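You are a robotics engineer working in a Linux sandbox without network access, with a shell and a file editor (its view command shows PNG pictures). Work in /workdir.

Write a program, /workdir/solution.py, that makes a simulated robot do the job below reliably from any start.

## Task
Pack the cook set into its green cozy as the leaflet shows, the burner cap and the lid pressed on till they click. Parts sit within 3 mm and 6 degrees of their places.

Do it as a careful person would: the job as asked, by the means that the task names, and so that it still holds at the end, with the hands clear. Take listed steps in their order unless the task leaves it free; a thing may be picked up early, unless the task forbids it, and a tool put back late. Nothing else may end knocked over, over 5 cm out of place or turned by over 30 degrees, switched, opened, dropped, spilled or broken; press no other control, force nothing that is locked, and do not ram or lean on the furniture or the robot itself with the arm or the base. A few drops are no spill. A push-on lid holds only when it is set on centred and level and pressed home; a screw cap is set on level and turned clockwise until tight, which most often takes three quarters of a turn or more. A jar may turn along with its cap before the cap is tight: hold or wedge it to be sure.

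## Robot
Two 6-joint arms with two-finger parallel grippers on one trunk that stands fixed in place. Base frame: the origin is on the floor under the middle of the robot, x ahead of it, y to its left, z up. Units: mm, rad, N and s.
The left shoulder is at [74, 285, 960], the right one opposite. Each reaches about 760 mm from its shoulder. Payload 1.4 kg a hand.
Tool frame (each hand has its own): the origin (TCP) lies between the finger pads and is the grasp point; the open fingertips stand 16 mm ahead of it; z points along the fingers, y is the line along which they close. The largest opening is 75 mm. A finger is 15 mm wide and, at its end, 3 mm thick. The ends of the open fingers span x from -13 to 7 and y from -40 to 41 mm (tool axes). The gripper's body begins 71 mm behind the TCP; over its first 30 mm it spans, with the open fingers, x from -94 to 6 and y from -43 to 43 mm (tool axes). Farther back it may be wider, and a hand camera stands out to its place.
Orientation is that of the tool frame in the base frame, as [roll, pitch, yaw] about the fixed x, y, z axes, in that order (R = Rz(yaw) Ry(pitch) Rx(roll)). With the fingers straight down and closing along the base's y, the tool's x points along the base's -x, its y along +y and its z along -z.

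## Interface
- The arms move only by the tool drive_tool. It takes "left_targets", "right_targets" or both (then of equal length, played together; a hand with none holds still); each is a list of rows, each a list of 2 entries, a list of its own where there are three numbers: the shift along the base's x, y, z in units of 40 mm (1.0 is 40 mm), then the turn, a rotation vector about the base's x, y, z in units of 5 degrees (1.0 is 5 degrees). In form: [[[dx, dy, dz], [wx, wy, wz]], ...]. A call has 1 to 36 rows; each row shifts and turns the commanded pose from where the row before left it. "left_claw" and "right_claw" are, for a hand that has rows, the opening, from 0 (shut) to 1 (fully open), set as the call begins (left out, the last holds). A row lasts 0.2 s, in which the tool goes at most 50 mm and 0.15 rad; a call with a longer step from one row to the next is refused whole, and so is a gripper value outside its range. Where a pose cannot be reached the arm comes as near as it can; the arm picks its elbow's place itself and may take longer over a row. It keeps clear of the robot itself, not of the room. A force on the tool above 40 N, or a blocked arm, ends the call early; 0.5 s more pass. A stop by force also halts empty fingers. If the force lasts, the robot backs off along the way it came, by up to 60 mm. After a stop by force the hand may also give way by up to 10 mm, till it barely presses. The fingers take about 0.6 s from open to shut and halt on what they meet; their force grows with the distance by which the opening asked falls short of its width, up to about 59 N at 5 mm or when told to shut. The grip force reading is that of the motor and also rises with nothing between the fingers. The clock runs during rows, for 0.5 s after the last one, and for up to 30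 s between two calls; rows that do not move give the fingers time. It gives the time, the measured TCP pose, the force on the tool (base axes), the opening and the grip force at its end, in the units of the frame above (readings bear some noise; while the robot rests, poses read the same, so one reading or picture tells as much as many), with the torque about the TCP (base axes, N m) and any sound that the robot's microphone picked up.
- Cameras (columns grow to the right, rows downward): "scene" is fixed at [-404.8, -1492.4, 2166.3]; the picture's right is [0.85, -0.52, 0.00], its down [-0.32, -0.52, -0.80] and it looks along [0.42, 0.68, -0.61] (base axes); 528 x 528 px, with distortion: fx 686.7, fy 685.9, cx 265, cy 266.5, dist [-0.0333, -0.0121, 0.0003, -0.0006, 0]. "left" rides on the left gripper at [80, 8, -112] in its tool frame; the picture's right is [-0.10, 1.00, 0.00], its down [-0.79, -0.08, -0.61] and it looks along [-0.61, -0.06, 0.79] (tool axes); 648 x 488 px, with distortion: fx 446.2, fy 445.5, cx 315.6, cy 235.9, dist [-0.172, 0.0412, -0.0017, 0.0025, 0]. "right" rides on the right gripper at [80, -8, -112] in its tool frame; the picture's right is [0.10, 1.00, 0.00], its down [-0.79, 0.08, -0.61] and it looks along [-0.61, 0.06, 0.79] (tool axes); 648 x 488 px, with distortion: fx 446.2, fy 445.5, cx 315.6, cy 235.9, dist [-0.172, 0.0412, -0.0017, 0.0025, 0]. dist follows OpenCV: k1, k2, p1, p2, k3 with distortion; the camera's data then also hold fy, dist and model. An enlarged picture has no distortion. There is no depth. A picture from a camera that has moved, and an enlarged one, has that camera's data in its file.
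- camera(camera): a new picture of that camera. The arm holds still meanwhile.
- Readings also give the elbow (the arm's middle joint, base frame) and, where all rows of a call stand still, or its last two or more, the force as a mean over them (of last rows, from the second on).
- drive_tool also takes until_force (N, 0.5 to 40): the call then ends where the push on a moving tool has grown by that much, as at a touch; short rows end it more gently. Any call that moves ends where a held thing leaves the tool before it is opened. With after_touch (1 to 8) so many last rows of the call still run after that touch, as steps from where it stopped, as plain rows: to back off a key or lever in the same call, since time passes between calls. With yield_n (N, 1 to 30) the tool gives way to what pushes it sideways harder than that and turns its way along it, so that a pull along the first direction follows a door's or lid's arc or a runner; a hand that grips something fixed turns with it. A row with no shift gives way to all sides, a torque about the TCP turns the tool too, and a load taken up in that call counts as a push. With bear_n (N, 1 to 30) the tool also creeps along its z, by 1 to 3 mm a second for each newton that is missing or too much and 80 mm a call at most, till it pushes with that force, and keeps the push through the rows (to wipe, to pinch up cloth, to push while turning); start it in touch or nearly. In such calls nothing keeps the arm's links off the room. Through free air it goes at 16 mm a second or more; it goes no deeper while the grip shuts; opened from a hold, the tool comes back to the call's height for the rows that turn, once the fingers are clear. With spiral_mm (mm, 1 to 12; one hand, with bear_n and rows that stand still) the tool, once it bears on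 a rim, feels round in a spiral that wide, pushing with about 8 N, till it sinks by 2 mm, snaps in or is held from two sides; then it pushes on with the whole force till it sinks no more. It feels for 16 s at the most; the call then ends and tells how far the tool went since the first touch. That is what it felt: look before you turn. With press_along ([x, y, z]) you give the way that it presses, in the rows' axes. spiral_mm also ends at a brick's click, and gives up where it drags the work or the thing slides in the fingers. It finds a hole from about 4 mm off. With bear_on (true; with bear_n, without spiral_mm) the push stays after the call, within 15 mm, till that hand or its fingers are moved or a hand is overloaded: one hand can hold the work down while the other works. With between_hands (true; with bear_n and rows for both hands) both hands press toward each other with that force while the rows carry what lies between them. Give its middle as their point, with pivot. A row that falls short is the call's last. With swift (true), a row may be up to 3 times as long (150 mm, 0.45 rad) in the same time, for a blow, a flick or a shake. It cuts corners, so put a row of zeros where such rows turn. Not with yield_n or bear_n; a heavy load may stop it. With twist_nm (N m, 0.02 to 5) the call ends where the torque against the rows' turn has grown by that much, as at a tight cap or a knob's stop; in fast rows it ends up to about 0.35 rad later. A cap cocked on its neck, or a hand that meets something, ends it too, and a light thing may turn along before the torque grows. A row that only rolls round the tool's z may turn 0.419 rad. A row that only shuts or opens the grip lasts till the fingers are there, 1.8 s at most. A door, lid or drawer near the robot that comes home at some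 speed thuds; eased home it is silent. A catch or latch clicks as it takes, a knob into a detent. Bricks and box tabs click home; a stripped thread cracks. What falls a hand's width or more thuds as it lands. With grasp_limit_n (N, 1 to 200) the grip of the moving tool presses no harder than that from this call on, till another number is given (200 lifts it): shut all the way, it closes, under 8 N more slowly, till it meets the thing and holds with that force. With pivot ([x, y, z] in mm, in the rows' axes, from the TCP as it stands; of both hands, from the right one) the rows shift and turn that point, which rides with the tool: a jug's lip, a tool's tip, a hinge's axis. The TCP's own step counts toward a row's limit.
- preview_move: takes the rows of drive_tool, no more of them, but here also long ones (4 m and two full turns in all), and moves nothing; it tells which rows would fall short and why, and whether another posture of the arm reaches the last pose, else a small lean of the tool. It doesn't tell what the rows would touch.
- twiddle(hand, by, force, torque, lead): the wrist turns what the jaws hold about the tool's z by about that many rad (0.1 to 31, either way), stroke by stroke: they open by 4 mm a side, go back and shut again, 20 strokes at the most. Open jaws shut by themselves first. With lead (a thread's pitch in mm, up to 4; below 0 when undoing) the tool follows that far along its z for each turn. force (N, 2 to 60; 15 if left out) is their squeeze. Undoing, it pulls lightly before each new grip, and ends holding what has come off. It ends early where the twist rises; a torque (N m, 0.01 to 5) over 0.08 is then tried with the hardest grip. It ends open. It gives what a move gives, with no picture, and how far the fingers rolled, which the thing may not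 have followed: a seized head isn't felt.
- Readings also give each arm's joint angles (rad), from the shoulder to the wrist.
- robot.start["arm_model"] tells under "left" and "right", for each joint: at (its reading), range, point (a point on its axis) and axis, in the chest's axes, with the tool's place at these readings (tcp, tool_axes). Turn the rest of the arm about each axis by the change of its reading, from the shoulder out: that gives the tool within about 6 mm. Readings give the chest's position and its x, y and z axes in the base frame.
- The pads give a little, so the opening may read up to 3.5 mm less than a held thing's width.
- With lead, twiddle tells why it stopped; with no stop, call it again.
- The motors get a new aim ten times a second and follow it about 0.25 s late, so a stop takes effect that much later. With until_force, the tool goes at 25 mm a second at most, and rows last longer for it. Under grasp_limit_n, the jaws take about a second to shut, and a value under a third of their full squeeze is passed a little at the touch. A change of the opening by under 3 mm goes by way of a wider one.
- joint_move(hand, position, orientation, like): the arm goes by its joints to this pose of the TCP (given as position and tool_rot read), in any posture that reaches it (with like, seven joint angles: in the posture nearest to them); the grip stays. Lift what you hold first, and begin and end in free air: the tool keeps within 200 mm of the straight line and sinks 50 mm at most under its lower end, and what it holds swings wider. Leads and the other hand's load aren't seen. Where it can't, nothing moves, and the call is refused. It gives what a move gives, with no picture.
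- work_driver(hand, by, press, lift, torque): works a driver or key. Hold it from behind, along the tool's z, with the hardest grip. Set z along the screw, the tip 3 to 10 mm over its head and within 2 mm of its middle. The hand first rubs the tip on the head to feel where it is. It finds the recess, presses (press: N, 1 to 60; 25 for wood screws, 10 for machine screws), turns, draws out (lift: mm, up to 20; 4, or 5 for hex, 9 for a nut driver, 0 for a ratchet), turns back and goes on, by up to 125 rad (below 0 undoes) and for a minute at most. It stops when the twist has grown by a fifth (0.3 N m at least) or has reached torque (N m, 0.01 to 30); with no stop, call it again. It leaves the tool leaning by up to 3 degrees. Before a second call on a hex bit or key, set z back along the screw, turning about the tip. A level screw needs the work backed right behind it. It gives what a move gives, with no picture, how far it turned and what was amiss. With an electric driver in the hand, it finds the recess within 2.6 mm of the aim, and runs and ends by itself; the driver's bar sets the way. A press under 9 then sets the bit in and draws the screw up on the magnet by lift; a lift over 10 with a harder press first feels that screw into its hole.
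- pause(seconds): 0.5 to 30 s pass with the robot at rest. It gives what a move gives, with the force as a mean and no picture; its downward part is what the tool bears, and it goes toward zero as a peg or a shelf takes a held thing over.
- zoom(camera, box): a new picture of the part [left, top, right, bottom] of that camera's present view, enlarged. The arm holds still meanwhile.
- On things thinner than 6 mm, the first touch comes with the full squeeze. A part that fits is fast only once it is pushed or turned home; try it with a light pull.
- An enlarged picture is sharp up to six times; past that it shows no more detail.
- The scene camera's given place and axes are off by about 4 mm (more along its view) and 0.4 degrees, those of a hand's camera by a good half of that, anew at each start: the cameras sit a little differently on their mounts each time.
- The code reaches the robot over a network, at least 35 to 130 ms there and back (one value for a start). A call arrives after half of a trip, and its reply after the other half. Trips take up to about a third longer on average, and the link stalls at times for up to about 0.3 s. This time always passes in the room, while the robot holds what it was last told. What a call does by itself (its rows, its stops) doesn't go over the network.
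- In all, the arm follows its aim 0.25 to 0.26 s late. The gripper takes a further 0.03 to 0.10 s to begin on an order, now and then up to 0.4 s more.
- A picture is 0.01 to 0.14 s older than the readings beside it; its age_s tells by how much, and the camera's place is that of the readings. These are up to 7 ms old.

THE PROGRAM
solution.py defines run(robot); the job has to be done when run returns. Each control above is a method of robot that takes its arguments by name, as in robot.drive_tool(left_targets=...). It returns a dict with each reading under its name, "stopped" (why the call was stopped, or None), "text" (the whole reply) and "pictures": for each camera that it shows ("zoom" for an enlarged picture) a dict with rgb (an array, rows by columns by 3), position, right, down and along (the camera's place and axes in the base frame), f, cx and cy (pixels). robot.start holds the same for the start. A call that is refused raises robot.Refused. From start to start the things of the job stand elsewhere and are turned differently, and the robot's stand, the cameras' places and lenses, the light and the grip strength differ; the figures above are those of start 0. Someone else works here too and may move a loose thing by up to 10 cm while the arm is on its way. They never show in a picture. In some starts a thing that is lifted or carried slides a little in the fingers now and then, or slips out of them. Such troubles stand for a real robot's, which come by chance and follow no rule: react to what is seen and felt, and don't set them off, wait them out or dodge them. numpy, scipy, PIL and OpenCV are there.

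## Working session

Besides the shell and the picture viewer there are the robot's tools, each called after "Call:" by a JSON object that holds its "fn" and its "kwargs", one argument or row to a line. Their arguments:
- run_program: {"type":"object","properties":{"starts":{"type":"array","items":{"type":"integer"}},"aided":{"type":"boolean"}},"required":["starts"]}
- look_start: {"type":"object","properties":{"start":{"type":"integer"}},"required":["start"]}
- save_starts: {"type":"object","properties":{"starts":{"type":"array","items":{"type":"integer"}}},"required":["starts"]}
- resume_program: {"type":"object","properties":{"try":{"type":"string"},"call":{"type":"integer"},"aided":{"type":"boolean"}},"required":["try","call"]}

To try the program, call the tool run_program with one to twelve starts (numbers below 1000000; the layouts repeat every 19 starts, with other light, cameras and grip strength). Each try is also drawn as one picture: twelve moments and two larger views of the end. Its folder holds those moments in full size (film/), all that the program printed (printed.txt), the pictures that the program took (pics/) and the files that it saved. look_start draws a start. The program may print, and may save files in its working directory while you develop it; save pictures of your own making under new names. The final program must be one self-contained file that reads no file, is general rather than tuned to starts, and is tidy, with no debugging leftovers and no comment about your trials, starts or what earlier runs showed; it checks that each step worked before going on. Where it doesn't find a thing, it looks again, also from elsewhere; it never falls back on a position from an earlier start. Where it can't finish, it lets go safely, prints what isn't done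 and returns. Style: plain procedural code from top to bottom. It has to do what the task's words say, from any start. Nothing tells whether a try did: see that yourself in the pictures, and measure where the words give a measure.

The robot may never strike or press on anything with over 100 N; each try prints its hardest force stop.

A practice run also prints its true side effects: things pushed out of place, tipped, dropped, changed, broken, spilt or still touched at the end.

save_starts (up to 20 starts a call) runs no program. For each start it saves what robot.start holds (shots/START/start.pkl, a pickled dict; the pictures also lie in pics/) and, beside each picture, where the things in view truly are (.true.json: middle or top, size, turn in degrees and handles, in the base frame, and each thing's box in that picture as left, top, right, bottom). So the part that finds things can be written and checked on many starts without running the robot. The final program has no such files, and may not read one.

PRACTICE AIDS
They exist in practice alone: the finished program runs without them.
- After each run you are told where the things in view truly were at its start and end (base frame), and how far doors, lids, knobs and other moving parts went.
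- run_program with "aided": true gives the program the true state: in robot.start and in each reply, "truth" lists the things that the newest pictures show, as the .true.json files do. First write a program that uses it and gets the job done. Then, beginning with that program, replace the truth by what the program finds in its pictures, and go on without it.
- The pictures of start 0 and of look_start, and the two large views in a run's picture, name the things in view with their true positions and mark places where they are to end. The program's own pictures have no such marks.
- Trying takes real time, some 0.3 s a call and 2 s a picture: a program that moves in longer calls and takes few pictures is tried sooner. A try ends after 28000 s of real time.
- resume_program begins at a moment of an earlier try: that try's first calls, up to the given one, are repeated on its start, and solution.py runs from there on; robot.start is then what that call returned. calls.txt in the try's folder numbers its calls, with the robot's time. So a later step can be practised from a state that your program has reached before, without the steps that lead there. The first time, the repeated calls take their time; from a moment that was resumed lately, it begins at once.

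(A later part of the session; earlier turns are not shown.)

Call:
{"fn": "run_program", "kwargs": {
  "starts": [220,221,222,223,224,225,226,227,228,229,230,231]
}}

```text
start 220: the program ran to its end; ended at 946 s after 437 calls; force stops 0; side effects: none; picture: runs/034_start220/film.png
truly, at the start (base frame, mm): wide camp pot middle [331.0, 192.0, 782.0], turned 176.0 degrees; orange caddy middle [384.0, -200.0, 775.0], turned -90.0 degrees; brass spirit burner middle [522.0, 121.0, 768.0], turned -179.0 degrees; small fuel flask middle [485.0, -457.0, 756.0], turned 175.0 degrees; blue fuel measure middle [536.0, -207.0, 770.0], turned 103.0 degrees; yellow match case middle [435.0, -428.0, 751.0], turned -170.0 degrees; black burner cap middle [569.0, -346.0, 756.0], turned -115.0 degrees; wide camp pot lid middle [577.0, 294.0, 761.0], turned -10.0 degrees; teal pack towel middle [465.0, -762.0, 761.0]
truly, at the end (base frame, mm): wide camp pot middle [455.0, -20.0, 787.0], turned 168.0 degrees; orange caddy middle [456.0, -21.0, 783.0], turned -90.0 degrees; brass spirit burner middle [456.0, 15.0, 780.0], turned -127.0 degrees; yellow match case middle [414.0, -31.0, 787.0], turned 179.0 degrees; black burner cap middle [456.0, 15.0, 798.0], turned -19.0 degrees; wide camp pot lid middle [455.0, -20.0, 827.0], turned -52.0 degrees; green pot cozy middle [456.0, -20.0, 767.0], turned -90.0 degrees; cook set board middle [429.0, -20.0, 744.0], turned -90.0 degrees
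The cook set is packed.

start 221: the program ran to its end; ended at 719 s after 336 calls; force stops 0; side effects: none; picture: runs/034_start221/film.png
truly, at the start (base frame, mm): wide camp pot middle [330.0, 255.0, 782.0], turned 84.0 degrees; orange caddy middle [380.0, -136.0, 775.0], turned 97.0 degrees; brass spirit burner middle [519.0, -50.0, 768.0], turned -90.0 degrees; small fuel flask middle [415.0, -276.0, 774.0], turned 107.0 degrees; blue fuel measure middle [330.0, -279.0, 770.0], turned 102.0 degrees; yellow match case middle [534.0, -111.0, 774.0], turned 125.0 degrees; black burner cap middle [520.0, -279.0, 756.0], turned 35.0 degrees; wide camp pot lid middle [535.0, 423.0, 761.0], turned 79.0 degrees; cook set board middle [429.0, 80.0, 744.0], turned -90.0 degrees; green pot cozy middle [454.0, 80.0, 767.0], turned -90.0 degrees; teal pack towel middle [465.0, -662.0, 761.0]
truly, at the end (base frame, mm): wide camp pot middle [457.0, 82.0, 787.0], turned -8.0 degrees; orange caddy middle [458.0, 82.0, 783.0], turned -88.0 degrees; brass spirit burner middle [457.0, 118.0, 780.0], turned -99.0 degrees; yellow match case middle [417.0, 71.0, 787.0], turned 123.0 degrees; black burner cap middle [457.0, 118.0, 798.0], turned 143.0 degrees; wide camp pot lid middle [457.0, 82.0, 827.0], turned 10.0 degrees; cook set board middle [429.0, 80.0, 744.0], turned -90.0 degrees; green pot cozy middle [457.0, 81.0, 767.0], turned -90.0 degrees; teal pack towel middle [465.0, -662.0, 761.0]
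The cook set is packed.

start 222: the program ran to its end; ended at 694 s after 340 calls; force stops 0; side effects: none; picture: runs/034_start222/film.png
truly, at the start (base frame, mm): wide camp pot middle [374.0, 205.0, 782.0], turned -90.0 degrees; orange caddy middle [384.0, -150.0, 775.0], turned -90.0 degrees; brass spirit burner middle [441.0, -365.0, 764.0], turned -163.0 degrees; small fuel flask middle [509.0, -279.0, 774.0], turned -147.0 degrees; blue fuel measure middle [308.0, -26.0, 770.0], turned -13.0 degrees; yellow match case middle [266.0, -83.0, 765.0], turned -178.0 degrees; black burner cap middle [494.0, -148.0, 756.0], turned 47.0 degrees; wide camp pot lid middle [493.0, 401.0, 761.0], turned 135.0 degrees; cook set board middle [429.0, 30.0, 744.0], turned -90.0 degrees; green pot cozy middle [454.0, 30.0, 767.0], turned -90.0 degrees
truly, at the end (base frame, mm): wide camp pot middle [454.0, 31.0, 787.0], turned -161.0 degrees; orange caddy middle [455.0, 31.0, 783.0], turned -90.0 degrees; brass spirit burner middle [455.0, 66.0, 780.0], turned -17.0 degrees; yellow match case middle [414.0, 20.0, 787.0], turned -78.0 degrees; wide camp pot lid middle [454.0, 31.0, 827.0], turned 97.0 degrees; green pot cozy middle [455.0, 31.0, 767.0], turned -90.0 degrees; cook set board middle [429.0, 30.0, 744.0], turned -90.0 degrees
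The cook set is packed.

start 223: the program ran to its end; ended at 797 s after 379 calls; force stops 0; side effects: none; picture: runs/034_start223/film.png
truly, at the start (base frame, mm): wide camp pot middle [374.0, 155.0, 782.0], turned -90.0 degrees; orange caddy middle [384.0, -200.0, 775.0], turned -90.0 degrees; brass spirit burner middle [505.0, 134.0, 768.0], turned -155.0 degrees; small fuel flask middle [354.0, -454.0, 756.0], turned -1.0 degrees; blue fuel measure middle [359.0, -347.0, 770.0], turned -82.0 degrees; yellow match case middle [516.0, -367.0, 774.0], turned -128.0 degrees; black burner cap middle [288.0, -326.0, 756.0], turned 47.0 degrees; wide camp pot lid middle [550.0, 335.0, 759.0], turned -101.0 degrees; green pot cozy middle [454.0, -20.0, 767.0], turned -90.0 degrees; cook set board middle [429.0, -20.0, 744.0], turned -90.0 degrees; cook set leaflet middle [720.0, -48.0, 873.0], turned -94.0 degrees
truly, at the end (base frame, mm): wide camp pot middle [457.0, -20.0, 787.0], turned -147.0 degrees; orange caddy middle [458.0, -21.0, 783.0], turned -90.0 degrees; brass spirit burner middle [458.0, 15.0, 780.0], turned -117.0 degrees; yellow match case middle [417.0, -31.0, 787.0], turned -102.0 degrees; black burner cap middle [458.0, 15.0, 798.0], turned -161.0 degrees; wide camp pot lid middle [457.0, -20.0, 827.0], turned -152.0 degrees; cook set board middle [429.0, -20.0, 744.0], turned -90.0 degrees; green pot cozy middle [458.0, -21.0, 767.0], turned -89.0 degrees
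The cook set is packed.

start 224: the program ran to its end; ended at 708 s after 346 calls; force stops 0; side effects: none; picture: runs/034_start224/film.png
truly, at the start (base frame, mm): wide camp pot middle [374.0, 228.0, 782.0], turned -159.0 degrees; orange caddy middle [370.0, -188.0, 775.0], turned -98.0 degrees; brass spirit burner middle [593.0, -347.0, 768.0], turned -6.0 degrees; small fuel flask middle [612.0, -176.0, 774.0], turned 4.0 degrees; blue fuel measure middle [425.0, -337.0, 770.0], turned -149.0 degrees; yellow match case middle [444.0, -383.0, 774.0], turned -173.0 degrees; black burner cap middle [514.0, -242.0, 756.0], turned 180.0 degrees; wide camp pot lid middle [574.0, 300.0, 761.0], turned -73.0 degrees; cook set board middle [479.0, -20.0, 744.0], turned -90.0 degrees; green pot cozy middle [504.0, -20.0, 767.0], turned -90.0 degrees
truly, at the end (base frame, mm): wide camp pot middle [504.0, -19.0, 787.0], turned 108.0 degrees; orange caddy middle [505.0, -18.0, 783.0], turned -89.0 degrees; brass spirit burner middle [504.0, 18.0, 780.0], turned 98.0 degrees; yellow match case middle [464.0, -29.0, 787.0], turned -93.0 degrees; black burner cap middle [504.0, 18.0, 798.0], turned -160.0 degrees; wide camp pot lid middle [504.0, -19.0, 827.0], turned -112.0 degrees
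The cook set is packed.

start 225: the program ran to its end; ended at 688 s after 345 calls; force stops 0; side effects: none; picture: runs/034_start225/film.png
truly, at the start (base frame, mm): wide camp pot middle [424.0, 105.0, 782.0], turned -90.0 degrees; orange caddy middle [501.0, -472.0, 773.0], turned -89.0 degrees; brass spirit burner middle [460.0, -232.0, 768.0], turned -64.0 degrees; small fuel flask middle [331.0, -411.0, 774.0], turned -156.0 degrees; blue fuel measure middle [299.0, -153.0, 761.0], turned 20.0 degrees; yellow match case middle [394.0, -298.0, 774.0], turned 81.0 degrees; black burner cap middle [545.0, -319.0, 756.0], turned 87.0 degrees; wide camp pot lid middle [497.0, 277.0, 761.0], turned -81.0 degrees; cook set board middle [479.0, -70.0, 744.0], turned -90.0 degrees; green pot cozy middle [504.0, -70.0, 767.0], turned -90.0 degrees
truly, at the end (base frame, mm): wide camp pot middle [505.0, -70.0, 787.0], turned -120.0 degrees; orange caddy middle [507.0, -70.0, 783.0], turned -90.0 degrees; brass spirit burner middle [507.0, -35.0, 780.0], turned -32.0 degrees; yellow match case middle [465.0, -80.0, 787.0], turned 97.0 degrees; black burner cap middle [507.0, -35.0, 798.0], turned 165.0 degrees; wide camp pot lid middle [505.0, -70.0, 827.0], turned -119.0 degrees; cook set board middle [479.0, -70.0, 744.0], turned -90.0 degrees; green pot cozy middle [506.0, -71.0, 767.0], turned -90.0 degrees
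The pot is no longer in the fingers.
The cook set is packed.

start 226: the program ran to its end; ended at 752 s after 354 calls; force stops 0; side effects: none; picture: runs/034_start226/film.png
truly, at the start (base frame, mm): wide camp pot middle [361.0, 293.0, 782.0], turned -2.0 degrees; orange caddy middle [334.0, -34.0, 775.0], turned 85.0 degrees; brass spirit burner middle [516.0, -176.0, 768.0], turned -12.0 degrees; small fuel flask middle [327.0, 91.0, 774.0], turned -40.0 degrees; blue fuel measure middle [340.0, -153.0, 770.0], turned -173.0 degrees; yellow match case middle [434.0, -295.0, 765.0], turned 64.0 degrees; black burner cap middle [275.0, -167.0, 755.0], turned -69.0 degrees; wide camp pot lid middle [437.0, 493.0, 761.0], turned -10.0 degrees; green pot cozy middle [454.0, 130.0, 767.0], turned -90.0 degrees; cook set board middle [429.0, 130.0, 744.0], turned -90.0 degrees; cook set leaflet middle [735.0, 117.0, 873.0], turned -94.0 degrees
truly, at the end (base frame, mm): wide camp pot middle [454.0, 130.0, 787.0], turned 36.0 degrees; orange caddy middle [455.0, 130.0, 783.0], turned -91.0 degrees; yellow match case middle [414.0, 121.0, 787.0], turned 133.0 degrees; wide camp pot lid middle [454.0, 130.0, 827.0], turned -32.0 degrees; cook set board middle [429.0, 130.0, 744.0], turned -90.0 degrees; green pot cozy middle [455.0, 130.0, 767.0], turned -90.0 degrees; teal pack towel middle [465.0, -612.0, 761.0]
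The cook set is packed.

start 227: the program ran to its end; ended at 1048 s after 471 calls; force stops 0; side effects: none; picture: runs/034_start227/film.png
truly, at the start (base frame, mm): wide camp pot middle [404.0, 336.0, 782.0], turned -133.0 degrees; orange caddy middle [645.0, -206.0, 775.0], turned 21.0 degrees; brass spirit burner middle [587.0, 276.0, 768.0], turned 178.0 degrees; small fuel flask middle [500.0, -241.0, 774.0], turned 2.0 degrees; blue fuel measure middle [389.0, 12.0, 770.0], turned 24.0 degrees; yellow match case middle [342.0, -183.0, 751.0], turned 84.0 degrees; black burner cap middle [441.0, -267.0, 752.0], turned -98.0 degrees; wide camp pot lid middle [687.0, 463.0, 759.0], turned -164.0 degrees; cook set board middle [529.0, 130.0, 744.0], turned -90.0 degrees; green pot cozy middle [554.0, 130.0, 767.0], turned -90.0 degrees
truly, at the end (base frame, mm): wide camp pot middle [526.0, 112.0, 787.0], turned 154.0 degrees; orange caddy middle [527.0, 111.0, 783.0], turned -92.0 degrees; brass spirit burner middle [528.0, 146.0, 780.0], turned -114.0 degrees; yellow match case middle [485.0, 102.0, 787.0], turned 6.0 degrees; wide camp pot lid middle [526.0, 112.0, 827.0], turned -168.0 degrees; cook set board middle [529.0, 130.0, 744.0], turned -90.0 degrees; green pot cozy middle [526.0, 111.0, 767.0], turned -88.0 degrees; teal pack towel middle [565.0, -612.0, 761.0]
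The pot is no longer in the fingers.
The cook set is packed.

start 228: the program ran to its end; ended at 971 s after 464 calls; force stops 0; side effects: none; picture: runs/034_start228/film.png
truly, at the start (base frame, mm): wide camp pot middle [474.0, 205.0, 782.0], turned -90.0 degrees; orange caddy middle [411.0, -207.0, 775.0], turned 88.0 degrees; brass spirit burner middle [531.0, -277.0, 768.0], turned -41.0 degrees; small fuel flask middle [414.0, 47.0, 774.0], turned 64.0 degrees; blue fuel measure middle [453.0, -325.0, 770.0], turned 58.0 degrees; yellow match case middle [354.0, -107.0, 751.0], turned -90.0 degrees; black burner cap middle [747.0, -238.0, 747.0], turned 26.0 degrees; wide camp pot lid middle [565.0, 413.0, 761.0], turned -24.0 degrees; cook set board middle [529.0, 30.0, 744.0], turned -90.0 degrees; green pot cozy middle [554.0, 30.0, 767.0], turned -90.0 degrees
truly, at the end (base frame, mm): wide camp pot middle [556.0, 32.0, 787.0], turned -99.0 degrees; orange caddy middle [557.0, 31.0, 783.0], turned -91.0 degrees; brass spirit burner middle [558.0, 67.0, 780.0], turned 5.0 degrees; yellow match case middle [515.0, 22.0, 787.0], turned 65.0 degrees; black burner cap middle [558.0, 67.0, 798.0], turned 81.0 degrees; wide camp pot lid middle [556.0, 32.0, 827.0], turned -54.0 degrees
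The cook set is packed.

start 229: the program ran to its end; ended at 678 s after 322 calls; force stops 0; side effects: none; picture: runs/034_start229/film.png
truly, at the start (base frame, mm): wide camp pot middle [324.0, 205.0, 782.0], turned -90.0 degrees; orange caddy middle [311.0, -141.0, 775.0], turned 10.0 degrees; brass spirit burner middle [413.0, -340.0, 768.0], turned 124.0 degrees; small fuel flask middle [292.0, -15.0, 774.0], turned -131.0 degrees; blue fuel measure middle [677.0, -198.0, 761.0], turned -171.0 degrees; yellow match case middle [244.0, -268.0, 774.0], turned -14.0 degrees; black burner cap middle [414.0, -263.0, 756.0], turned 169.0 degrees; wide camp pot lid middle [405.0, 394.0, 761.0], turned 27.0 degrees; green pot cozy middle [404.0, 30.0, 767.0], turned -90.0 degrees; cook set board middle [379.0, 30.0, 744.0], turned -90.0 degrees; cook set leaflet middle [668.0, 114.0, 873.0], turned -85.0 degrees
truly, at the end (base frame, mm): wide camp pot middle [405.0, 31.0, 787.0], turned -53.0 degrees; orange caddy middle [406.0, 30.0, 783.0], turned -90.0 degrees; brass spirit burner middle [406.0, 66.0, 780.0], turned 150.0 degrees; wide camp pot lid middle [405.0, 31.0, 827.0], turned -67.0 degrees; green pot cozy middle [405.0, 30.0, 767.0], turned -90.0 degrees; cook set board middle [379.0, 30.0, 744.0], turned -90.0 degrees
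The cook set is packed.

start 230: the program ran to its end; ended at 838 s after 400 calls; force stops 0; side effects: none; picture: runs/034_start230/film.png
truly, at the start (base frame, mm): wide camp pot middle [399.0, 297.0, 782.0], turned -46.0 degrees; orange caddy middle [421.0, -86.0, 775.0], turned 10.0 degrees; brass spirit burner middle [364.0, 42.0, 768.0], turned -59.0 degrees; small fuel flask middle [660.0, -176.0, 765.0], turned 125.0 degrees; blue fuel measure middle [349.0, -223.0, 770.0], turned 108.0 degrees; yellow match case middle [361.0, -272.0, 774.0], turned -51.0 degrees; black burner cap middle [542.0, -94.0, 756.0], turned 167.0 degrees; wide camp pot lid middle [608.0, 421.0, 760.0], turned 103.0 degrees; cook set board middle [479.0, 80.0, 744.0], turned -90.0 degrees; green pot cozy middle [504.0, 80.0, 767.0], turned -90.0 degrees; teal pack towel middle [515.0, -662.0, 761.0]
truly, at the end (base frame, mm): wide camp pot middle [505.0, 80.0, 787.0], turned -125.0 degrees; orange caddy middle [506.0, 79.0, 783.0], turned -90.0 degrees; brass spirit burner middle [506.0, 115.0, 780.0], turned -81.0 degrees; yellow match case middle [465.0, 70.0, 787.0], turned 27.0 degrees; black burner cap middle [506.0, 115.0, 798.0], turned -146.0 degrees; wide camp pot lid middle [505.0, 80.0, 827.0], turned 43.0 degrees; cook set board middle [479.0, 80.0, 744.0], turned -90.0 degrees; green pot cozy middle [506.0, 80.0, 767.0], turned -90.0 degrees; teal pack towel middle [515.0, -662.0, 761.0]
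The cook set is packed.

start 231: the program ran to its end; ended at 1964 s after 727 calls; force stops 0; side effects: none; picture: runs/034_start231/film.png
truly, at the start (base frame, mm): wide camp pot middle [377.0, 255.0, 782.0], turned -107.0 degrees; orange caddy middle [434.0, -150.0, 775.0], turned -90.0 degrees; brass spirit burner middle [550.0, -135.0, 768.0], turned 95.0 degrees; small fuel flask middle [451.0, -279.0, 774.0], turned 93.0 degrees; blue fuel measure middle [301.0, -73.0, 761.0], turned -30.0 degrees; yellow match case middle [660.0, -230.0, 751.0], turned -97.0 degrees; black burner cap middle [377.0, 45.0, 756.0], turned -178.0 degrees; wide camp pot lid middle [629.0, 384.0, 758.0], turned 93.0 degrees; cook set board middle [479.0, 30.0, 744.0], turned -90.0 degrees; green pot cozy middle [504.0, 30.0, 767.0], turned -90.0 degrees; teal pack towel middle [515.0, -712.0, 761.0]
truly, at the end (base frame, mm): wide camp pot middle [507.0, 30.0, 787.0], turned -79.0 degrees; orange caddy middle [484.0, -7.0, 846.0], turned -87.0 degrees; brass spirit burner middle [550.0, -135.0, 768.0], turned 95.0 degrees; small fuel flask middle [451.0, -279.0, 774.0], turned 93.0 degrees; blue fuel measure middle [301.0, -73.0, 761.0], turned -30.0 degrees; yellow match case middle [660.0, -230.0, 751.0], turned -97.0 degrees; black burner cap middle [377.0, 45.0, 756.0], turned -178.0 degrees; wide camp pot lid middle [629.0, 384.0, 758.0], turned 93.0 degrees
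The caddy is no longer in the fingers.
Not packed: caddy, burner, cap, match case, measure, flask, lid
```

```bash
cd /workdir && ls runs/034_start231 runs/034_start231/film && ls runs/034_start231/pics | wc -l && cat runs/034_start231/printed.txt | head -20 && sed -n 1,400p runs/034_start231/calls.txt | cut -c1-150 | sed -n 60,200p
```

```text
runs/034_start231:
calls.txt
film
film.png
pics
printed.txt
solution.py

runs/034_start231/film:
00_0s.png
01_42s.png
02_124s.png
03_187s.png
04_275s.png
05_454s.png
06_643s.png
07_1011s.png
08_1190s.png
09_1400s.png
10_1746s.png
11_1964s.png
448
The caddy is no longer in the fingers.
Not packed: caddy, burner, cap, match case, measure, flask, lid
60 125.2 s zoom
61 134.5 s drive_tool
62 135.3 s drive_tool
63 135.3 s zoom
64 143.5 s drive_tool
65 144.3 s drive_tool
66 144.3 s zoom
67 151.4 s drive_tool
68 152.2 s drive_tool
69 152.2 s zoom
70 163.0 s drive_tool
71 163.8 s drive_tool
72 163.8 s zoom
73 169.7 s drive_tool
74 172.1 s drive_tool
75 172.8 s drive_tool
76 172.9 s zoom
77 174.2 s camera
78 178.3 s drive_tool
79 179.1 s drive_tool
80 179.2 s zoom
81 187.2 s drive_tool
82 191.0 s drive_tool
83 191.7 s drive_tool
84 191.8 s zoom
85 198.9 s drive_tool
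86 202.6 s drive_tool
87 203.4 s drive_tool
88 203.4 s zoom
89 206.8 s drive_tool
90 206.8 s zoom
91 210.7 s drive_tool
92 210.7 s zoom
93 213.9 s drive_tool
94 215.7 s drive_tool
95 217.1 s drive_tool
96 217.1 s zoom
97 221.3 s drive_tool
98 221.3 s camera
99 225.5 s drive_tool
100 225.6 s camera
101 231.1 s drive_tool
102 231.1 s camera
103 234.6 s drive_tool
104 234.7 s camera
105 238.6 s drive_tool
106 238.7 s camera
107 243.7 s drive_tool
108 247.8 s drive_tool
109 250.0 s drive_tool
110 253.6 s drive_tool
111 254.7 s drive_tool
112 257.3 s drive_tool
113 258.1 s drive_tool
114 258.1 s zoom
115 258.3 s zoom
116 261.2 s drive_tool
117 261.9 s drive_tool
118 262.0 s zoom
119 266.9 s camera
120 274.7 s drive_tool
121 278.8 s drive_tool
122 279.6 s drive_tool
123 279.7 s zoom
124 286.0 s drive_tool
125 290.8 s drive_tool
126 290.8 s zoom
127 294.9 s drive_tool
128 294.9 s zoom
129 298.2 s drive_tool
130 300.0 s drive_tool
131 301.4 s drive_tool
132 301.4 s zoom
133 304.6 s drive_tool
134 307.0 s drive_tool
135 308.7 s drive_tool
136 310.5 s drive_tool
137 313.1 s drive_tool
138 313.8 s drive_tool
139 313.9 s zoom
140 319.6 s drive_tool
141 320.4 s drive_tool
142 320.4 s camera
143 322.6 s zoom
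144 326.0 s drive_tool
145 330.2 s drive_tool
146 330.9 s drive_tool
147 331.0 s zoom
148 335.9 s drive_tool
149 336.7 s drive_tool
150 336.7 s camera
151 338.6 s zoom
152 342.3 s drive_tool
153 348.9 s drive_tool
154 349.6 s drive_tool
155 349.6 s zoom
156 360.1 s drive_tool
157 362.2 s drive_tool
158 363.0 s drive_tool
159 363.0 s camera
160 372.3 s drive_tool
161 374.3 s drive_tool
162 375.0 s drive_tool
163 375.1 s zoom
164 388.3 s drive_tool
165 389.6 s drive_tool
166 390.4 s drive_tool
167 390.4 s zoom
168 401.6 s drive_tool
169 402.4 s drive_tool
170 402.4 s zoom
171 409.5 s drive_tool
172 410.3 s drive_tool
173 410.3 s zoom
174 420.3 s drive_tool
175 421.0 s drive_tool
176 421.1 s camera
177 431.5 s drive_tool
178 433.9 s drive_tool
179 434.6 s drive_tool
180 434.7 s zoom
181 445.4 s drive_tool
182 446.1 s drive_tool
183 446.2 s zoom
184 453.7 s drive_tool
185 454.5 s drive_tool
186 454.5 s zoom
187 460.1 s drive_tool
188 461.2 s drive_tool
189 461.2 s zoom
190 470.7 s drive_tool
191 471.4 s drive_tool
192 471.5 s zoom
193 482.4 s drive_tool
194 484.0 s drive_tool
195 484.7 s drive_tool
196 484.8 s zoom
197 498.9 s drive_tool
198 500.5 s drive_tool
199 501.3 s drive_tool
200 501.3 s zoom
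```

View /workdir/runs/034_start231/film.png

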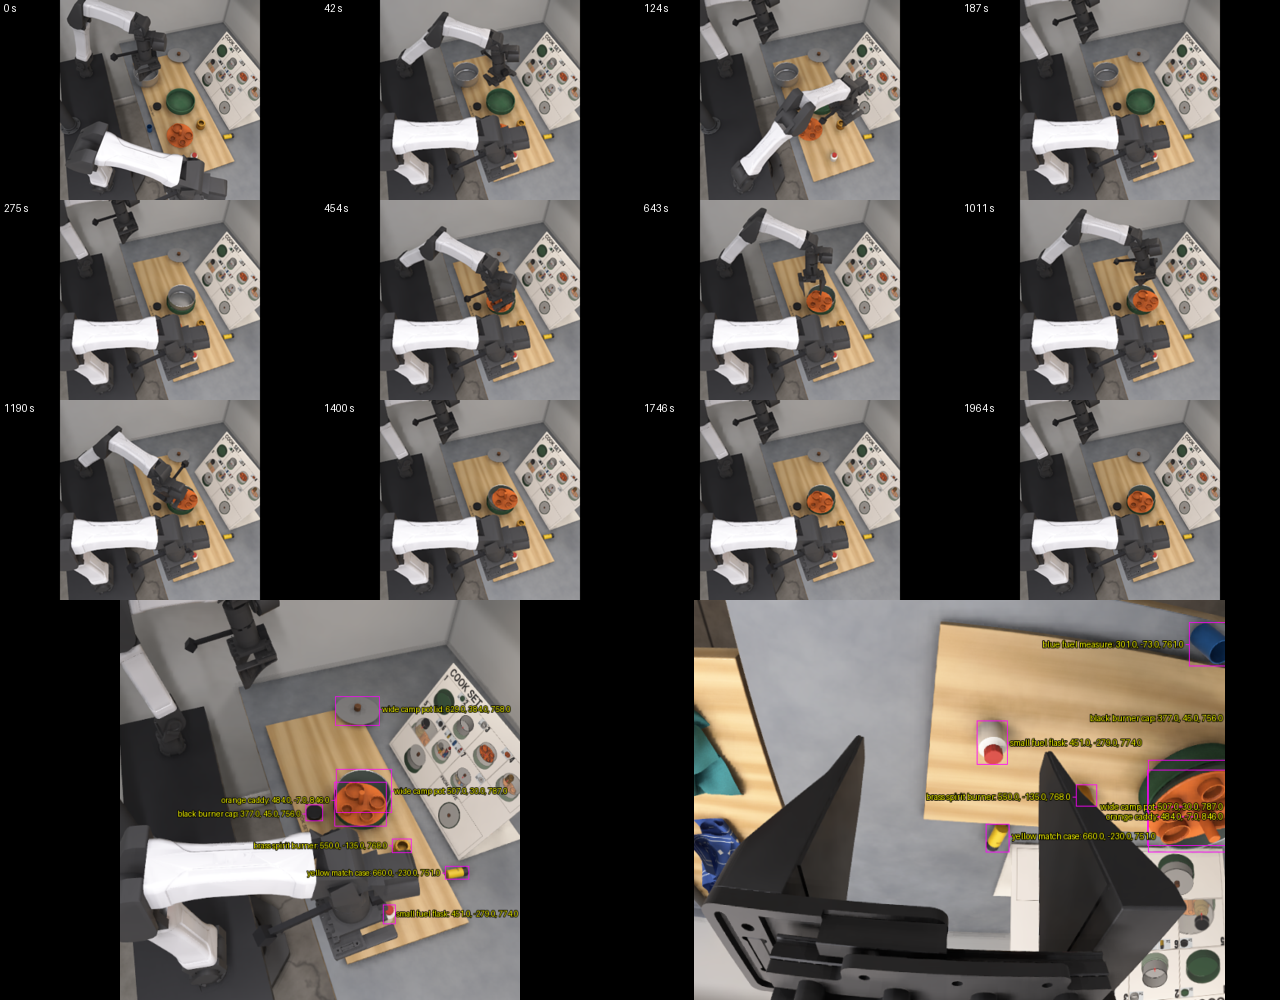

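```bash
cd /workdir && ls runs/034_start231/pics | grep png | sed -n 50,130p | tr '\n' ' '; cat mont.py; sed -n 200,730p runs/034_start231/calls.txt | awk '{printf "%s:%s:%s ", $1,$2,substr($4,1,1)}' | head -c 6000
```

```text
176_zoom.png 179_right.png 180_zoom.png 185_zoom.png 189_left.png 194_zoom.png 198_zoom.png 202_zoom.png 205_zoom.png 208_left.png 213_zoom.png 216_zoom.png 220_zoom.png 223_zoom.png 226_zoom.png 231_zoom.png 235_zoom.png 239_zoom.png 242_zoom.png 246_right.png 249_right.png 253_right.png 256_right.png 260_zoom.png 265_zoom.png 269_zoom.png 272_zoom.png 276_zoom.png 280_zoom.png 283_zoom.png 287_zoom.png 290_left.png 293_left.png 296_left.png 299_left.png 303_zoom.png 307_zoom.png 311_zoom.png 315_zoom.png 319_zoom.png 322_zoom.png 326_zoom.png 331_zoom.png 335_right.png 338_right.png 341_right.png 344_right.png 347_right.png 350_right.png 355_right.png 358_right.png 361_right.png 364_right.png 368_right.png 371_right.png 375_zoom.png 379_zoom.png 383_zoom.png 388_zoom.png 392_zoom.png 396_zoom.png 399_zoom.png 402_zoom.png 407_zoom.png 410_left.png 413_left.png 416_left.png 419_left.png 422_left.png 425_left.png 428_left.png 431_left.png 435_left.png 438_left.png 442_left.png 445_left.png 449_zoom.png 452_zoom.png 457_zoom.png 461_zoom.png 465_zoom.png import sys
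from PIL import Image, ImageDraw
out=sys.argv[1]; cols=int(sys.argv[2]); w=int(sys.argv[3]); fs=sys.argv[4:]
ims=[Image.open(f).convert('RGB') for f in fs]
h=max(int(w*i.size[1]/i.size[0]) for i in ims)
M=Image.new('RGB',(cols*w,h*((len(ims)+cols-1)//cols)))
for k,i in enumerate(ims):
    j=i.resize((w,int(w*i.size[1]/i.size[0])),Image.LANCZOS)
    ImageDraw.Draw(j).text((3,3),'/'.join(fs[k].split('/')[-3:]).replace('pics/',''),fill=(255,0,255))
    M.paste(j,((k%cols)*w,(k//cols)*h))
M.save(out)
200:501.3:z 201:512.9:d 202:513.7:d 203:513.7:z 204:520.8:d 205:521.6:d 206:521.6:z 207:530.1:d 208:533.0:d 209:533.8:d 210:533.9:c 211:537.0:d 212:537.8:d 213:537.8:c 214:541.0:d 215:541.8:d 216:541.8:c 217:544.6:d 218:545.4:d 219:545.4:c 220:551.8:d 221:556.6:d 222:557.4:d 223:557.4:z 224:569.6:d 225:571.7:d 226:572.5:d 227:572.5:z 228:585.8:d 229:587.3:d 230:588.1:d 231:588.1:z 232:598.7:d 233:599.5:d 234:599.5:z 235:610.2:d 236:611.0:d 237:611.0:z 238:624.2:d 239:625.8:d 240:626.5:d 241:626.6:z 242:634.3:d 243:635.0:d 244:635.1:z 245:642.5:d 246:643.3:d 247:643.5:z 248:653.4:d 249:654.2:d 250:654.2:c 251:656.8:d 252:657.6:d 253:657.6:c 254:660.6:d 255:661.4:d 256:661.4:c 257:664.4:d 258:665.1:d 259:665.2:c 260:671.7:d 261:675.5:d 262:676.2:d 263:676.2:z 264:684.8:d 265:685.6:d 266:685.6:z 267:698.4:d 268:700.2:d 269:700.9:d 270:701.0:z 271:715.0:d 272:716.7:d 273:717.5:d 274:717.5:z 275:728.3:d 276:729.0:d 277:729.1:z 278:738.1:d 279:738.9:d 280:739.0:z 281:751.9:d 282:753.2:d 283:754.0:d 284:754.0:z 285:767.6:d 286:769.0:d 287:769.8:d 288:769.8:z 289:783.4:d 290:784.1:d 291:784.9:d 292:784.9:c 293:788.9:d 294:789.8:d 295:789.9:c 296:792.5:d 297:793.2:d 298:793.3:c 299:796.9:d 300:797.6:d 301:797.7:c 302:803.9:d 303:804.6:d 304:804.7:c 305:807.2:d 306:808.0:d 307:808.0:c 308:815.9:d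 309:816.6:d 310:817.4:d 311:817.4:c 312:819.8:d 313:820.5:d 314:820.6:c 315:824.8:d 316:825.5:d 317:825.6:c 318:831.4:d 319:832.1:d 320:832.1:c 321:839.9:d 322:841.9:d 323:842.7:d 324:842.7:c 325:845.1:d 326:845.8:d 327:845.9:c 328:857.3:d 329:858.0:d 330:858.1:z 331:865.9:d 332:870.7:d 333:871.5:d 334:871.5:z 335:879.8:d 336:886.4:d 337:887.1:d 338:887.2:z 339:901.6:d 340:903.5:d 341:904.3:d 342:904.3:z 343:914.3:d 344:918.0:d 345:918.8:d 346:918.9:z 347:925.6:d 348:932.1:d 349:932.9:d 350:932.9:z 351:942.8:d 352:943.6:d 353:943.6:z 354:949.4:d 355:950.1:d 356:950.1:z 357:957.1:d 358:960.9:d 359:961.7:d 360:961.7:z 361:969.1:d 362:969.9:d 363:970.0:c 364:972.5:d 365:973.3:d 366:973.4:c 367:979.6:d 368:980.4:d 369:980.4:c 370:983.0:d 371:983.8:d 372:983.8:c 373:990.0:d 374:990.8:d 375:991.0:c 376:993.6:d 377:994.3:d 378:994.4:c 379:1002.2:d 380:1002.9:d 381:1003.0:c 382:1005.6:d 383:1006.3:d 384:1006.4:c 385:1010.6:d 386:1011.4:d 387:1011.5:c 388:1017.2:d 389:1018.0:d 390:1018.0:c 391:1026.0:d 392:1028.0:d 393:1028.8:d 394:1028.9:c 395:1031.3:d 396:1032.0:d 397:1032.2:c 398:1045.3:d 399:1049.3:d 400:1050.1:d 401:1050.2:z 402:1059.3:d 403:1060.1:d 404:1060.2:z 405:1072.1:d 406:1074.0:d 407:1074.8:d 408:1074.8:z 409:1087.1:d 410:1088.9:d 411:1089.6:d 412:1089.7:z 413:1101.5:d 414:1103.1:d 415:1103.9:d 416:1103.9:z 417:1115.5:d 418:1117.3:d 419:1118.1:d 420:1118.1:z 421:1130.1:d 422:1132.3:d 423:1133.0:d 424:1133.1:z 425:1137.4:c 426:1145.8:d 427:1149.6:d 428:1150.3:d 429:1150.4:z 430:1154.3:d 431:1154.4:z 432:1156.9:d 433:1160.2:d 434:1160.9:d 435:1161.0:z 436:1165.7:d 437:1166.4:d 438:1166.5:c 439:1168.1:z 440:1171.5:d 441:1175.5:d 442:1176.2:d 443:1176.3:z 444:1179.1:z 445:1183.3:d 446:1189.9:d 447:1190.7:d 448:1190.7:z 449:1201.3:d 450:1203.5:d 451:1204.2:d 452:1204.3:c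 453:1210.6:d 454:1217.0:d 455:1217.7:d 456:1217.8:z 457:1230.2:d 458:1231.9:d 459:1232.7:d 460:1232.7:z 461:1245.0:d 462:1247.0:d 463:1247.8:d 464:1247.8:z 465:1258.5:d 466:1259.2:d 467:1259.3:z 468:1268.3:d 469:1269.1:d 470:1269.1:c 471:1279.7:d 472:1281.7:d 473:1282.5:d 474:1282.5:z 475:1292.0:d 476:1292.8:d 477:1292.8:z 478:1300.5:d 479:1304.5:d 480:1305.3:d 481:1305.3:z 482:1311.0:d 483:1311.8:d 484:1311.8:z 485:1321.1:d 486:1321.8:d 487:1321.9:z 488:1326.3:d 489:1327.1:d 490:1327.1:z 491:1339.2:d 492:1341.0:d 493:1341.8:d 494:1341.8:z 495:1351.0:d 496:1355.8:d 497:1356.5:d 498:1356.6:z 499:1368.8:d 500:1371.1:d 501:1371.9:d 502:1371.9:z 503:1381.2:d 504:1382.0:d 505:1382.0:c 506:1385.2:d 507:1386.0:d 508:1386.0:c 509:1389.2:d 510:1389.9:d 511:1390.0:c 512:1392.8:d 513:1393.5:d 514:1393.5:c 515:1400.1:d 516:1406.7:d 517:1407.5:d 518:1407.5:z 519:1414.8:d 520:1415.5:d 521:1415.6:z 522:1430.3:d 523:1432.0:d 524:1432.8:d 525:1432.8:z 526:1442.1:d 527:1442.8:d 528:1442.9:z 529:1452.2:d 530:1453.0:d 531:1453.0:z 532:1464.9:d 533:1466.7:d 534:1467.5:d 535:1467.5:z 536:1480.2:d 537:1482.1:d 538:1482.9:d 539:1482.9:z 540:1494.7:d 541:1496.0:d 542:1496.8:d 543:1496.8:z 544:1506.1:d 545:1506.8:d 546:1506.9:c 547:1509.5:d 548:1510.3:d 549:1510.3:c 550:1513.3:d 551:1514.0:d 552:1514.1:c 553:1517.1:d 554:1517.8:d 555:1517.9:c 556:1523.5:d 557:1527.3:d 558:1528.1:d 559:1528.1:z 560:1535.9:d 561:1536.7:d 562:1536.7:z 563:1548.3:d 564:1550.1:d 565:1550.9:d 566:1550.9:z 567:1556.6:d 568:1557.4:d 569:1557.7:z 570:1566.7:d 571:1567.5:d 572:1567.5:z 573:1575.7:d 574:1576.5:d 575:1576.5:z 576:1588.8:d 577:1590.3:d 578:1591.1:d 579:1591.1:z 580:1598.5:d 581:1599.2:d 582:1599.3:z 583:1606.4:d 584:1607.2:d 585:1607.2:c 586:1611.2:d 587:1611.9:d 588:1612.0:c 589:1614.5:d 590:1615.3:d 591:1615.3:c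 592:1619.0:d 593:1619.7:d 594:1619.8:c 595:1626.0:d 596:1626.7:d 597:1626.8:c 598:1629.3:d 599:1630.2:d 600:1630.2:c 601:1638.0:d 602:1638.8:d 603:1639.5:d 604:1639.6:c 605:1641.9:d 606:1642.7:d 607:1642.7:c 608:1646.9:d 609:1647.7:d 610:1647.7:c 611:1653.5:d 612:1654.3:d 613:1654.3:c 614:1662.1:d 615:1664.1:d 616:1664.8:d 617:1664.9:c 618:1667.2:d 619:1668.0:d 620:1668.0:c 621:1680.5:d 622:1685.2:d 623:1686.0:d 624:1686.0:z 625:1697.6:d 626:1699.8:d 627:1700.5:d 628:1700.5:z 629:1706.7:d 630:1707.5:d 631:1707.5:z 632:1720.6:d 633:1721.9:d 634:1722.7:d 635:1722.7:z 636:1729.1:d 637:1729.9:d 638:1729.9:z 639:1736.2:d 640:1736.9:d 641:1737.0:z 642:1746.3:d 643:1750.2:d 644:1751.0:d 645:1751.0:z 646:1758.3:d 647:1759.1:d 648:1759.1:z 649:1767.8:d 650:1768.5:d 651:1768.6:z 652:1774.1:d 653:1774.9:d 654:1775.0:z 655:1781.5:d 656:1782.3:d 657:1782.3:z 658:1789.0:d 659:1789.8:d 660:1789.8:z 661:1798.7:d 662:1802.5:d 663:1803.2:d 664:1803.3:c 665:1805.9:d 666:1806.6:d 667:1806.7:c 668:1812.9:d 669:1813.6:d 670:1813.7:c 671:1816.3:d 672:1817.0:d 673:1817.1:c 674:1823.3:d 675:
```

```bash
cd /workdir && P=runs/034_start231/pics; ls $P | grep png | sed -n 40,62p | tr '\n' ' '; python3 mont.py m.png 4 400 $(ls $P/*.png | sed -n 43,62p)
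```

```text
140_zoom.png 143_zoom.png 144_left.png 149_zoom.png 153_zoom.png 155_zoom.png 159_zoom.png 167_zoom.png 170_left.png 171_zoom.png 176_zoom.png 179_right.png 180_zoom.png 185_zoom.png 189_left.png 194_zoom.png 198_zoom.png 202_zoom.png 205_zoom.png 208_left.png 213_zoom.png 216_zoom.png 220_zoom.png 
```

View /workdir/m.png

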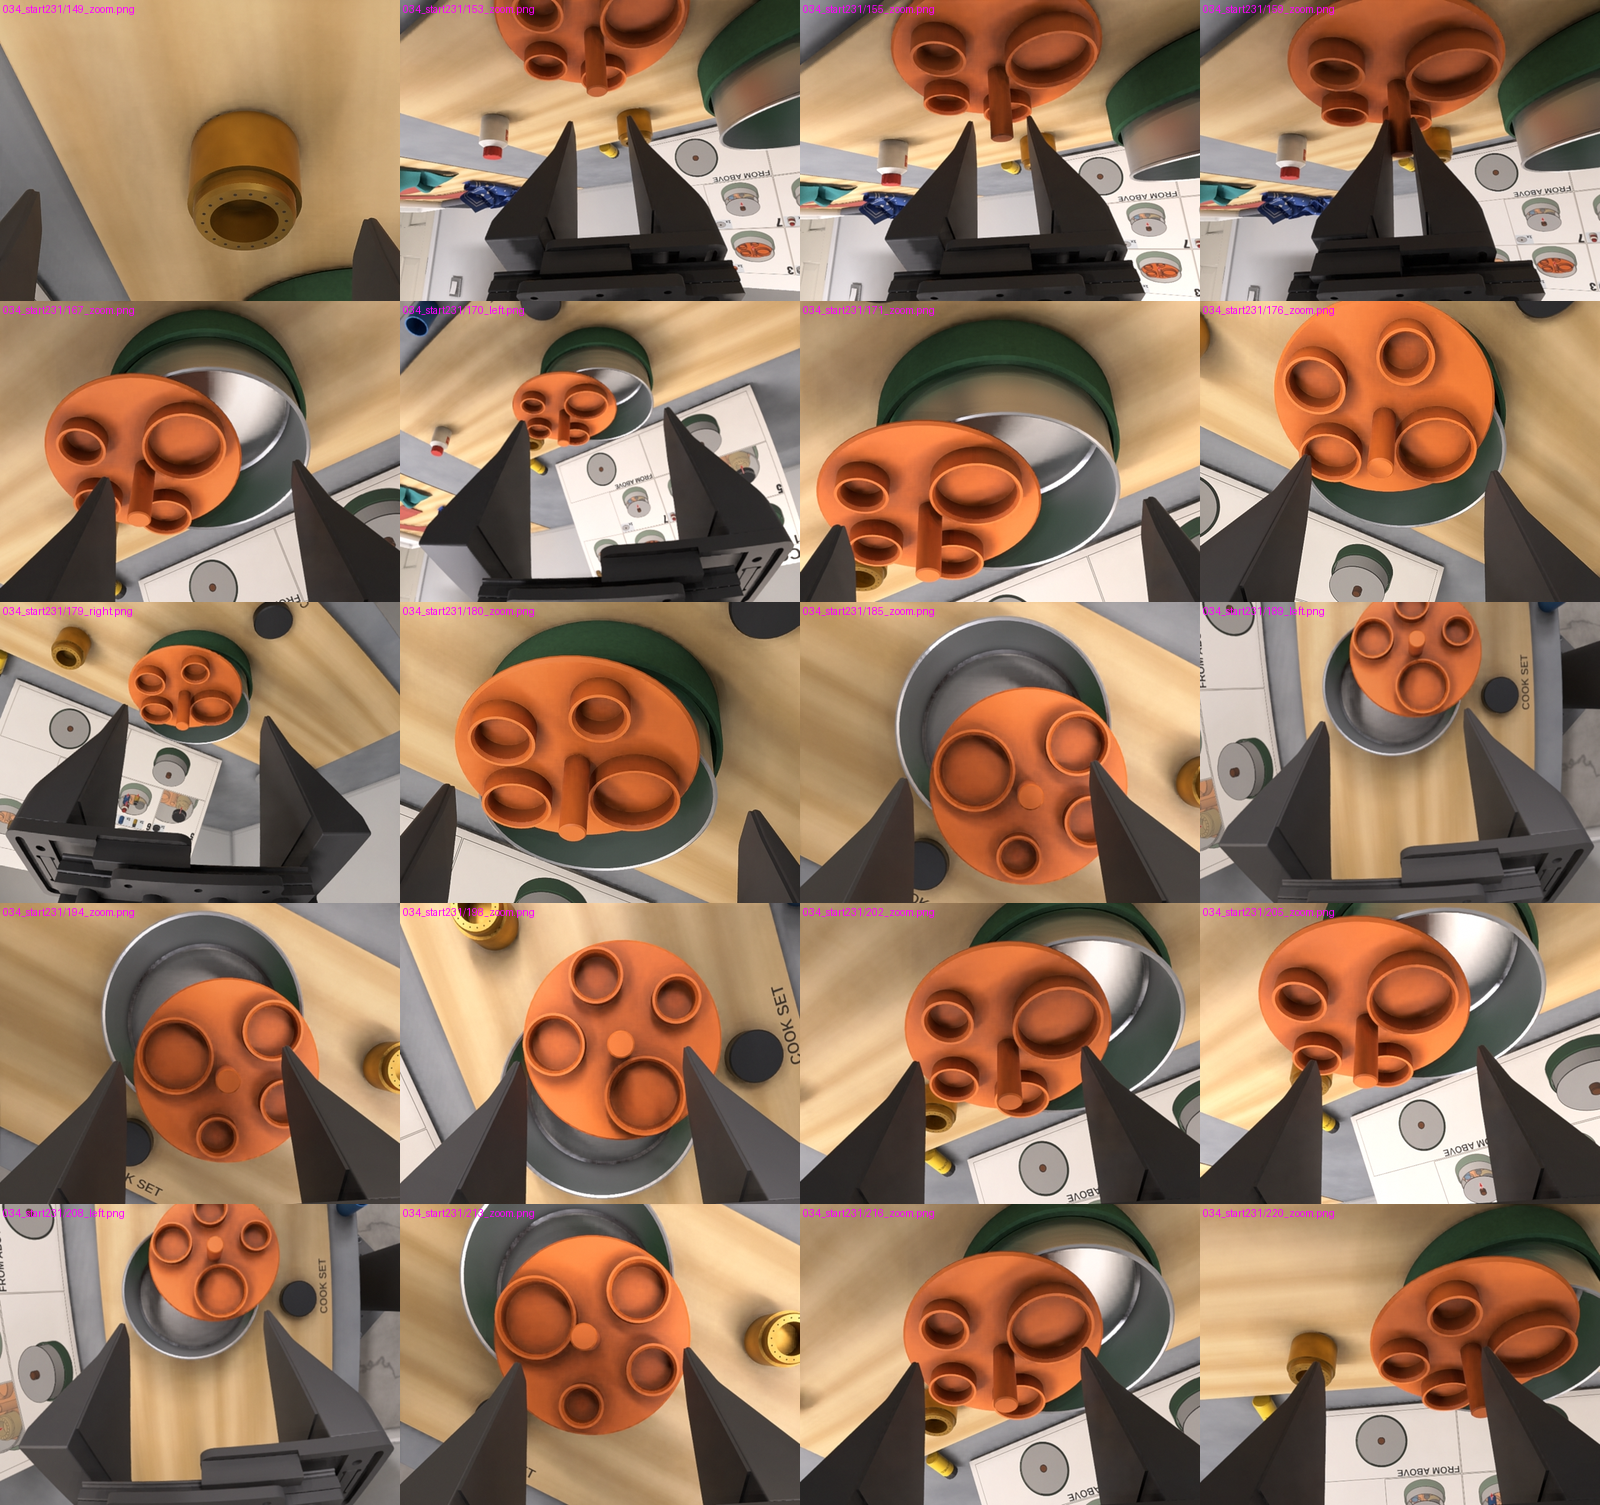

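```bash
cd /workdir && cat src/z_dev.py; grep -l "left the tool" runs/0[23]*/log.txt 2>/dev/null | tr '\n' ' '; ls runs/033_start51 | head; cat dev/lg.sh; cat dev/v.py | head -40
```

```text
# ---- dev
import pickle, time
DEV = {'log': None, 't': 0, 'pics': [], 'truth': {}, 'tries': 5}
NAME={'burner':'brass spirit burner','cap':'black burner cap','measure':'blue fuel measure','match case':'yellow match case','flask':'small fuel flask','cozy':'green pot cozy','pot':'wide camp pot','lid':'wide camp pot lid','caddy':'orange caddy'}
def fmt(x):
    if isinstance(x, np.ndarray): return '[' + ' '.join('%.1f' % v for v in x.ravel()) + ']'
    if isinstance(x, (float, np.floating)): return '%.2f' % x
    return str(x)
def note(*a):
    if DEV.get('stdout'): print(*map(fmt, a)); return
    if DEV['log'] is None: DEV['log'] = open('log.txt', 'w')
    print('%5.0f' % DEV['t'], *map(fmt, a), file=DEV['log'], flush=True)
def note_truth(reply):
    for t in reply.get('truth') or []: DEV['truth'][t['name']] = t
def note_reply(hand, reply):
    DEV['t'] = reply['t']; note_truth(reply)
    odd = {k: v for k, v in reply.items() if k not in ('t', 'text', 'pictures', 'truth', 'stopped') and not k.startswith(('left_', 'right_', 'chest')) and 'allow a turn' not in k and k != 'stops so far'}
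    if odd or reply['stopped']: note('REPLY', hand, reply['stopped'], odd)
def note_photo(pic, reply):
    note_truth(reply); DEV['n'] = pic['n'] = DEV.get('n', 0) + 1
    pic['truth'] = {t['name']: t for t in reply.get('truth') or []}
    import os; os.makedirs('p', exist_ok=True)
    d = {k: v for k, v in pic.items() if k != 'rgb'}; d['png'] = cv2.imencode('.png', pic['rgb'])[1]; d['tag'] = DEV.get('tag')
    d['arms'] = {h: {k: v for k, v in a.items() if k != 'lens'} for h, a in arms.items()}; d['world'] = {k: v for k, v in world.items() if k != 'sightings'}
    pickle.dump(d, open('p/%03d.pkl' % pic['n'], 'wb'))
def load_pic(f, restore=False):
    d = pickle.load(open(f, 'rb')); d['rgb'] = cv2.imdecode(d.pop('png'), 1)
    if restore: arms.update(d['arms']); world.clear(); world.update(d['world'])
    return d
def draw(pic, items, k=1):
    im = cv2.resize(pic['rgb'][..., ::-1], None, fx=k, fy=k, interpolation=cv2.INTER_CUBIC)
    for shape, T, *o in items:
        X = visible_edges(pic, shape, T, o[0] if o else ())[0]
        for u in project(pic, apply(inverse(camera_pose(pic)) @ T, X)): cv2.circle(im, tuple(int(x) for x in ((u + .5) * k * 4 - 2)), 3, (255, 255, 0), -1, cv2.LINE_AA, 2)
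    return im
def versus(name, T, truth=None):
    t = (truth or DEV['truth']).get(NAME[name])
    if not t or T is None: return 'no truth'
    s = fmt(middle(name, T) - t['centre']) + ' tilt %.1f/%d' % (tilt(T), t['tilt'])
    return s + (' yaw %.1f/%d' % (np.degrees(heading(T)), t['yaw']) if name == 'caddy' else '')
def relative(name=None):
    tr = DEV['truth']; c = lambda n: np.array(tr[NAME[n]]['centre'], float)
    if not tr: return ''
    try:
        if name in (None, 'pot'):
            return 'TRUE pot-cozy %s' % fmt((c('pot') - c('cozy'))[:2]) + (' est %s' % fmt((world['parts']['pot'] - world['parts']['cozy'])[:2, 3]) if 'pot' in world['packed'] else '')
        parent, place, _ = SEAT[name]; seat = c(parent) - UP * HEIGHT[parent] / 2 + apply(about('z', np.radians(tr[NAME[parent]]['yaw'])), place)
        return 'TRUE %s t%d' % (fmt(c(name) - UP * HEIGHT[name] / 2 - seat), tr[NAME[name]]['tilt'])
    except KeyError: return ''
runs/025_start16/log.txt runs/025_start18/log.txt runs/025_start7/log.txt runs/027_start24/log.txt runs/028_start47/log.txt runs/029_start94/log.txt runs/033_start51/log.txt calls.txt
film
film.png
log.txt
p
pics
printed.txt
solution.py
#!/bin/bash
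# lg.sh run from to : condensed log
awk -v a=${2:-0} -v b=${3:-99999} '$1>=a && $1<=b' /workdir/runs/$1/log.txt | grep -v "held\|settle\|approach\|steer\|lag\|sight\|inspect\|heading\|press \|entered" | cut -c1-130
"""python3 dev/v.py run cols width n n n : pictures with the believed poses after they were taken"""
import sys; sys.path.insert(0,'/workdir/dev')
from sol import *
from show import sheet
import glob,os
run=glob.glob('/workdir/runs/'+sys.argv[1])[0]; ims=[]
for n in sys.argv[4:]:
    raw=n.endswith('r'); n=int(n.rstrip('r')); p=load_pic(f'{run}/p/{n:03d}.pkl',True)
    f=f'{run}/p/{n+1:03d}.pkl'; items=[]
    if os.path.exists(f) and not raw:
        holds=arms[p['hand']]['holds']; q=load_pic(f,True); a=arms[p['hand']]
        if not(holds and a['holds']): a['holds']=holds
        items=[(SHAPE[k],T,screens(p,[k],T[:3,3])) for k,T in world['parts'].items() if not(a['holds'] and k==a['holds'][0])]
        if a['holds']: T=true_pose(p['hand'],p['joints'])@a['holds'][1]; items.append((SHAPE[a['holds'][0]],T,screens(p,[a['holds'][0]],T[:3,3])))
    im=draw(p,items); cv2.putText(im,str(n),(4,24),0,.9,(255,0,255),2); ims.append(im)
sheet(ims,int(sys.argv[2]),int(sys.argv[3]))
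```

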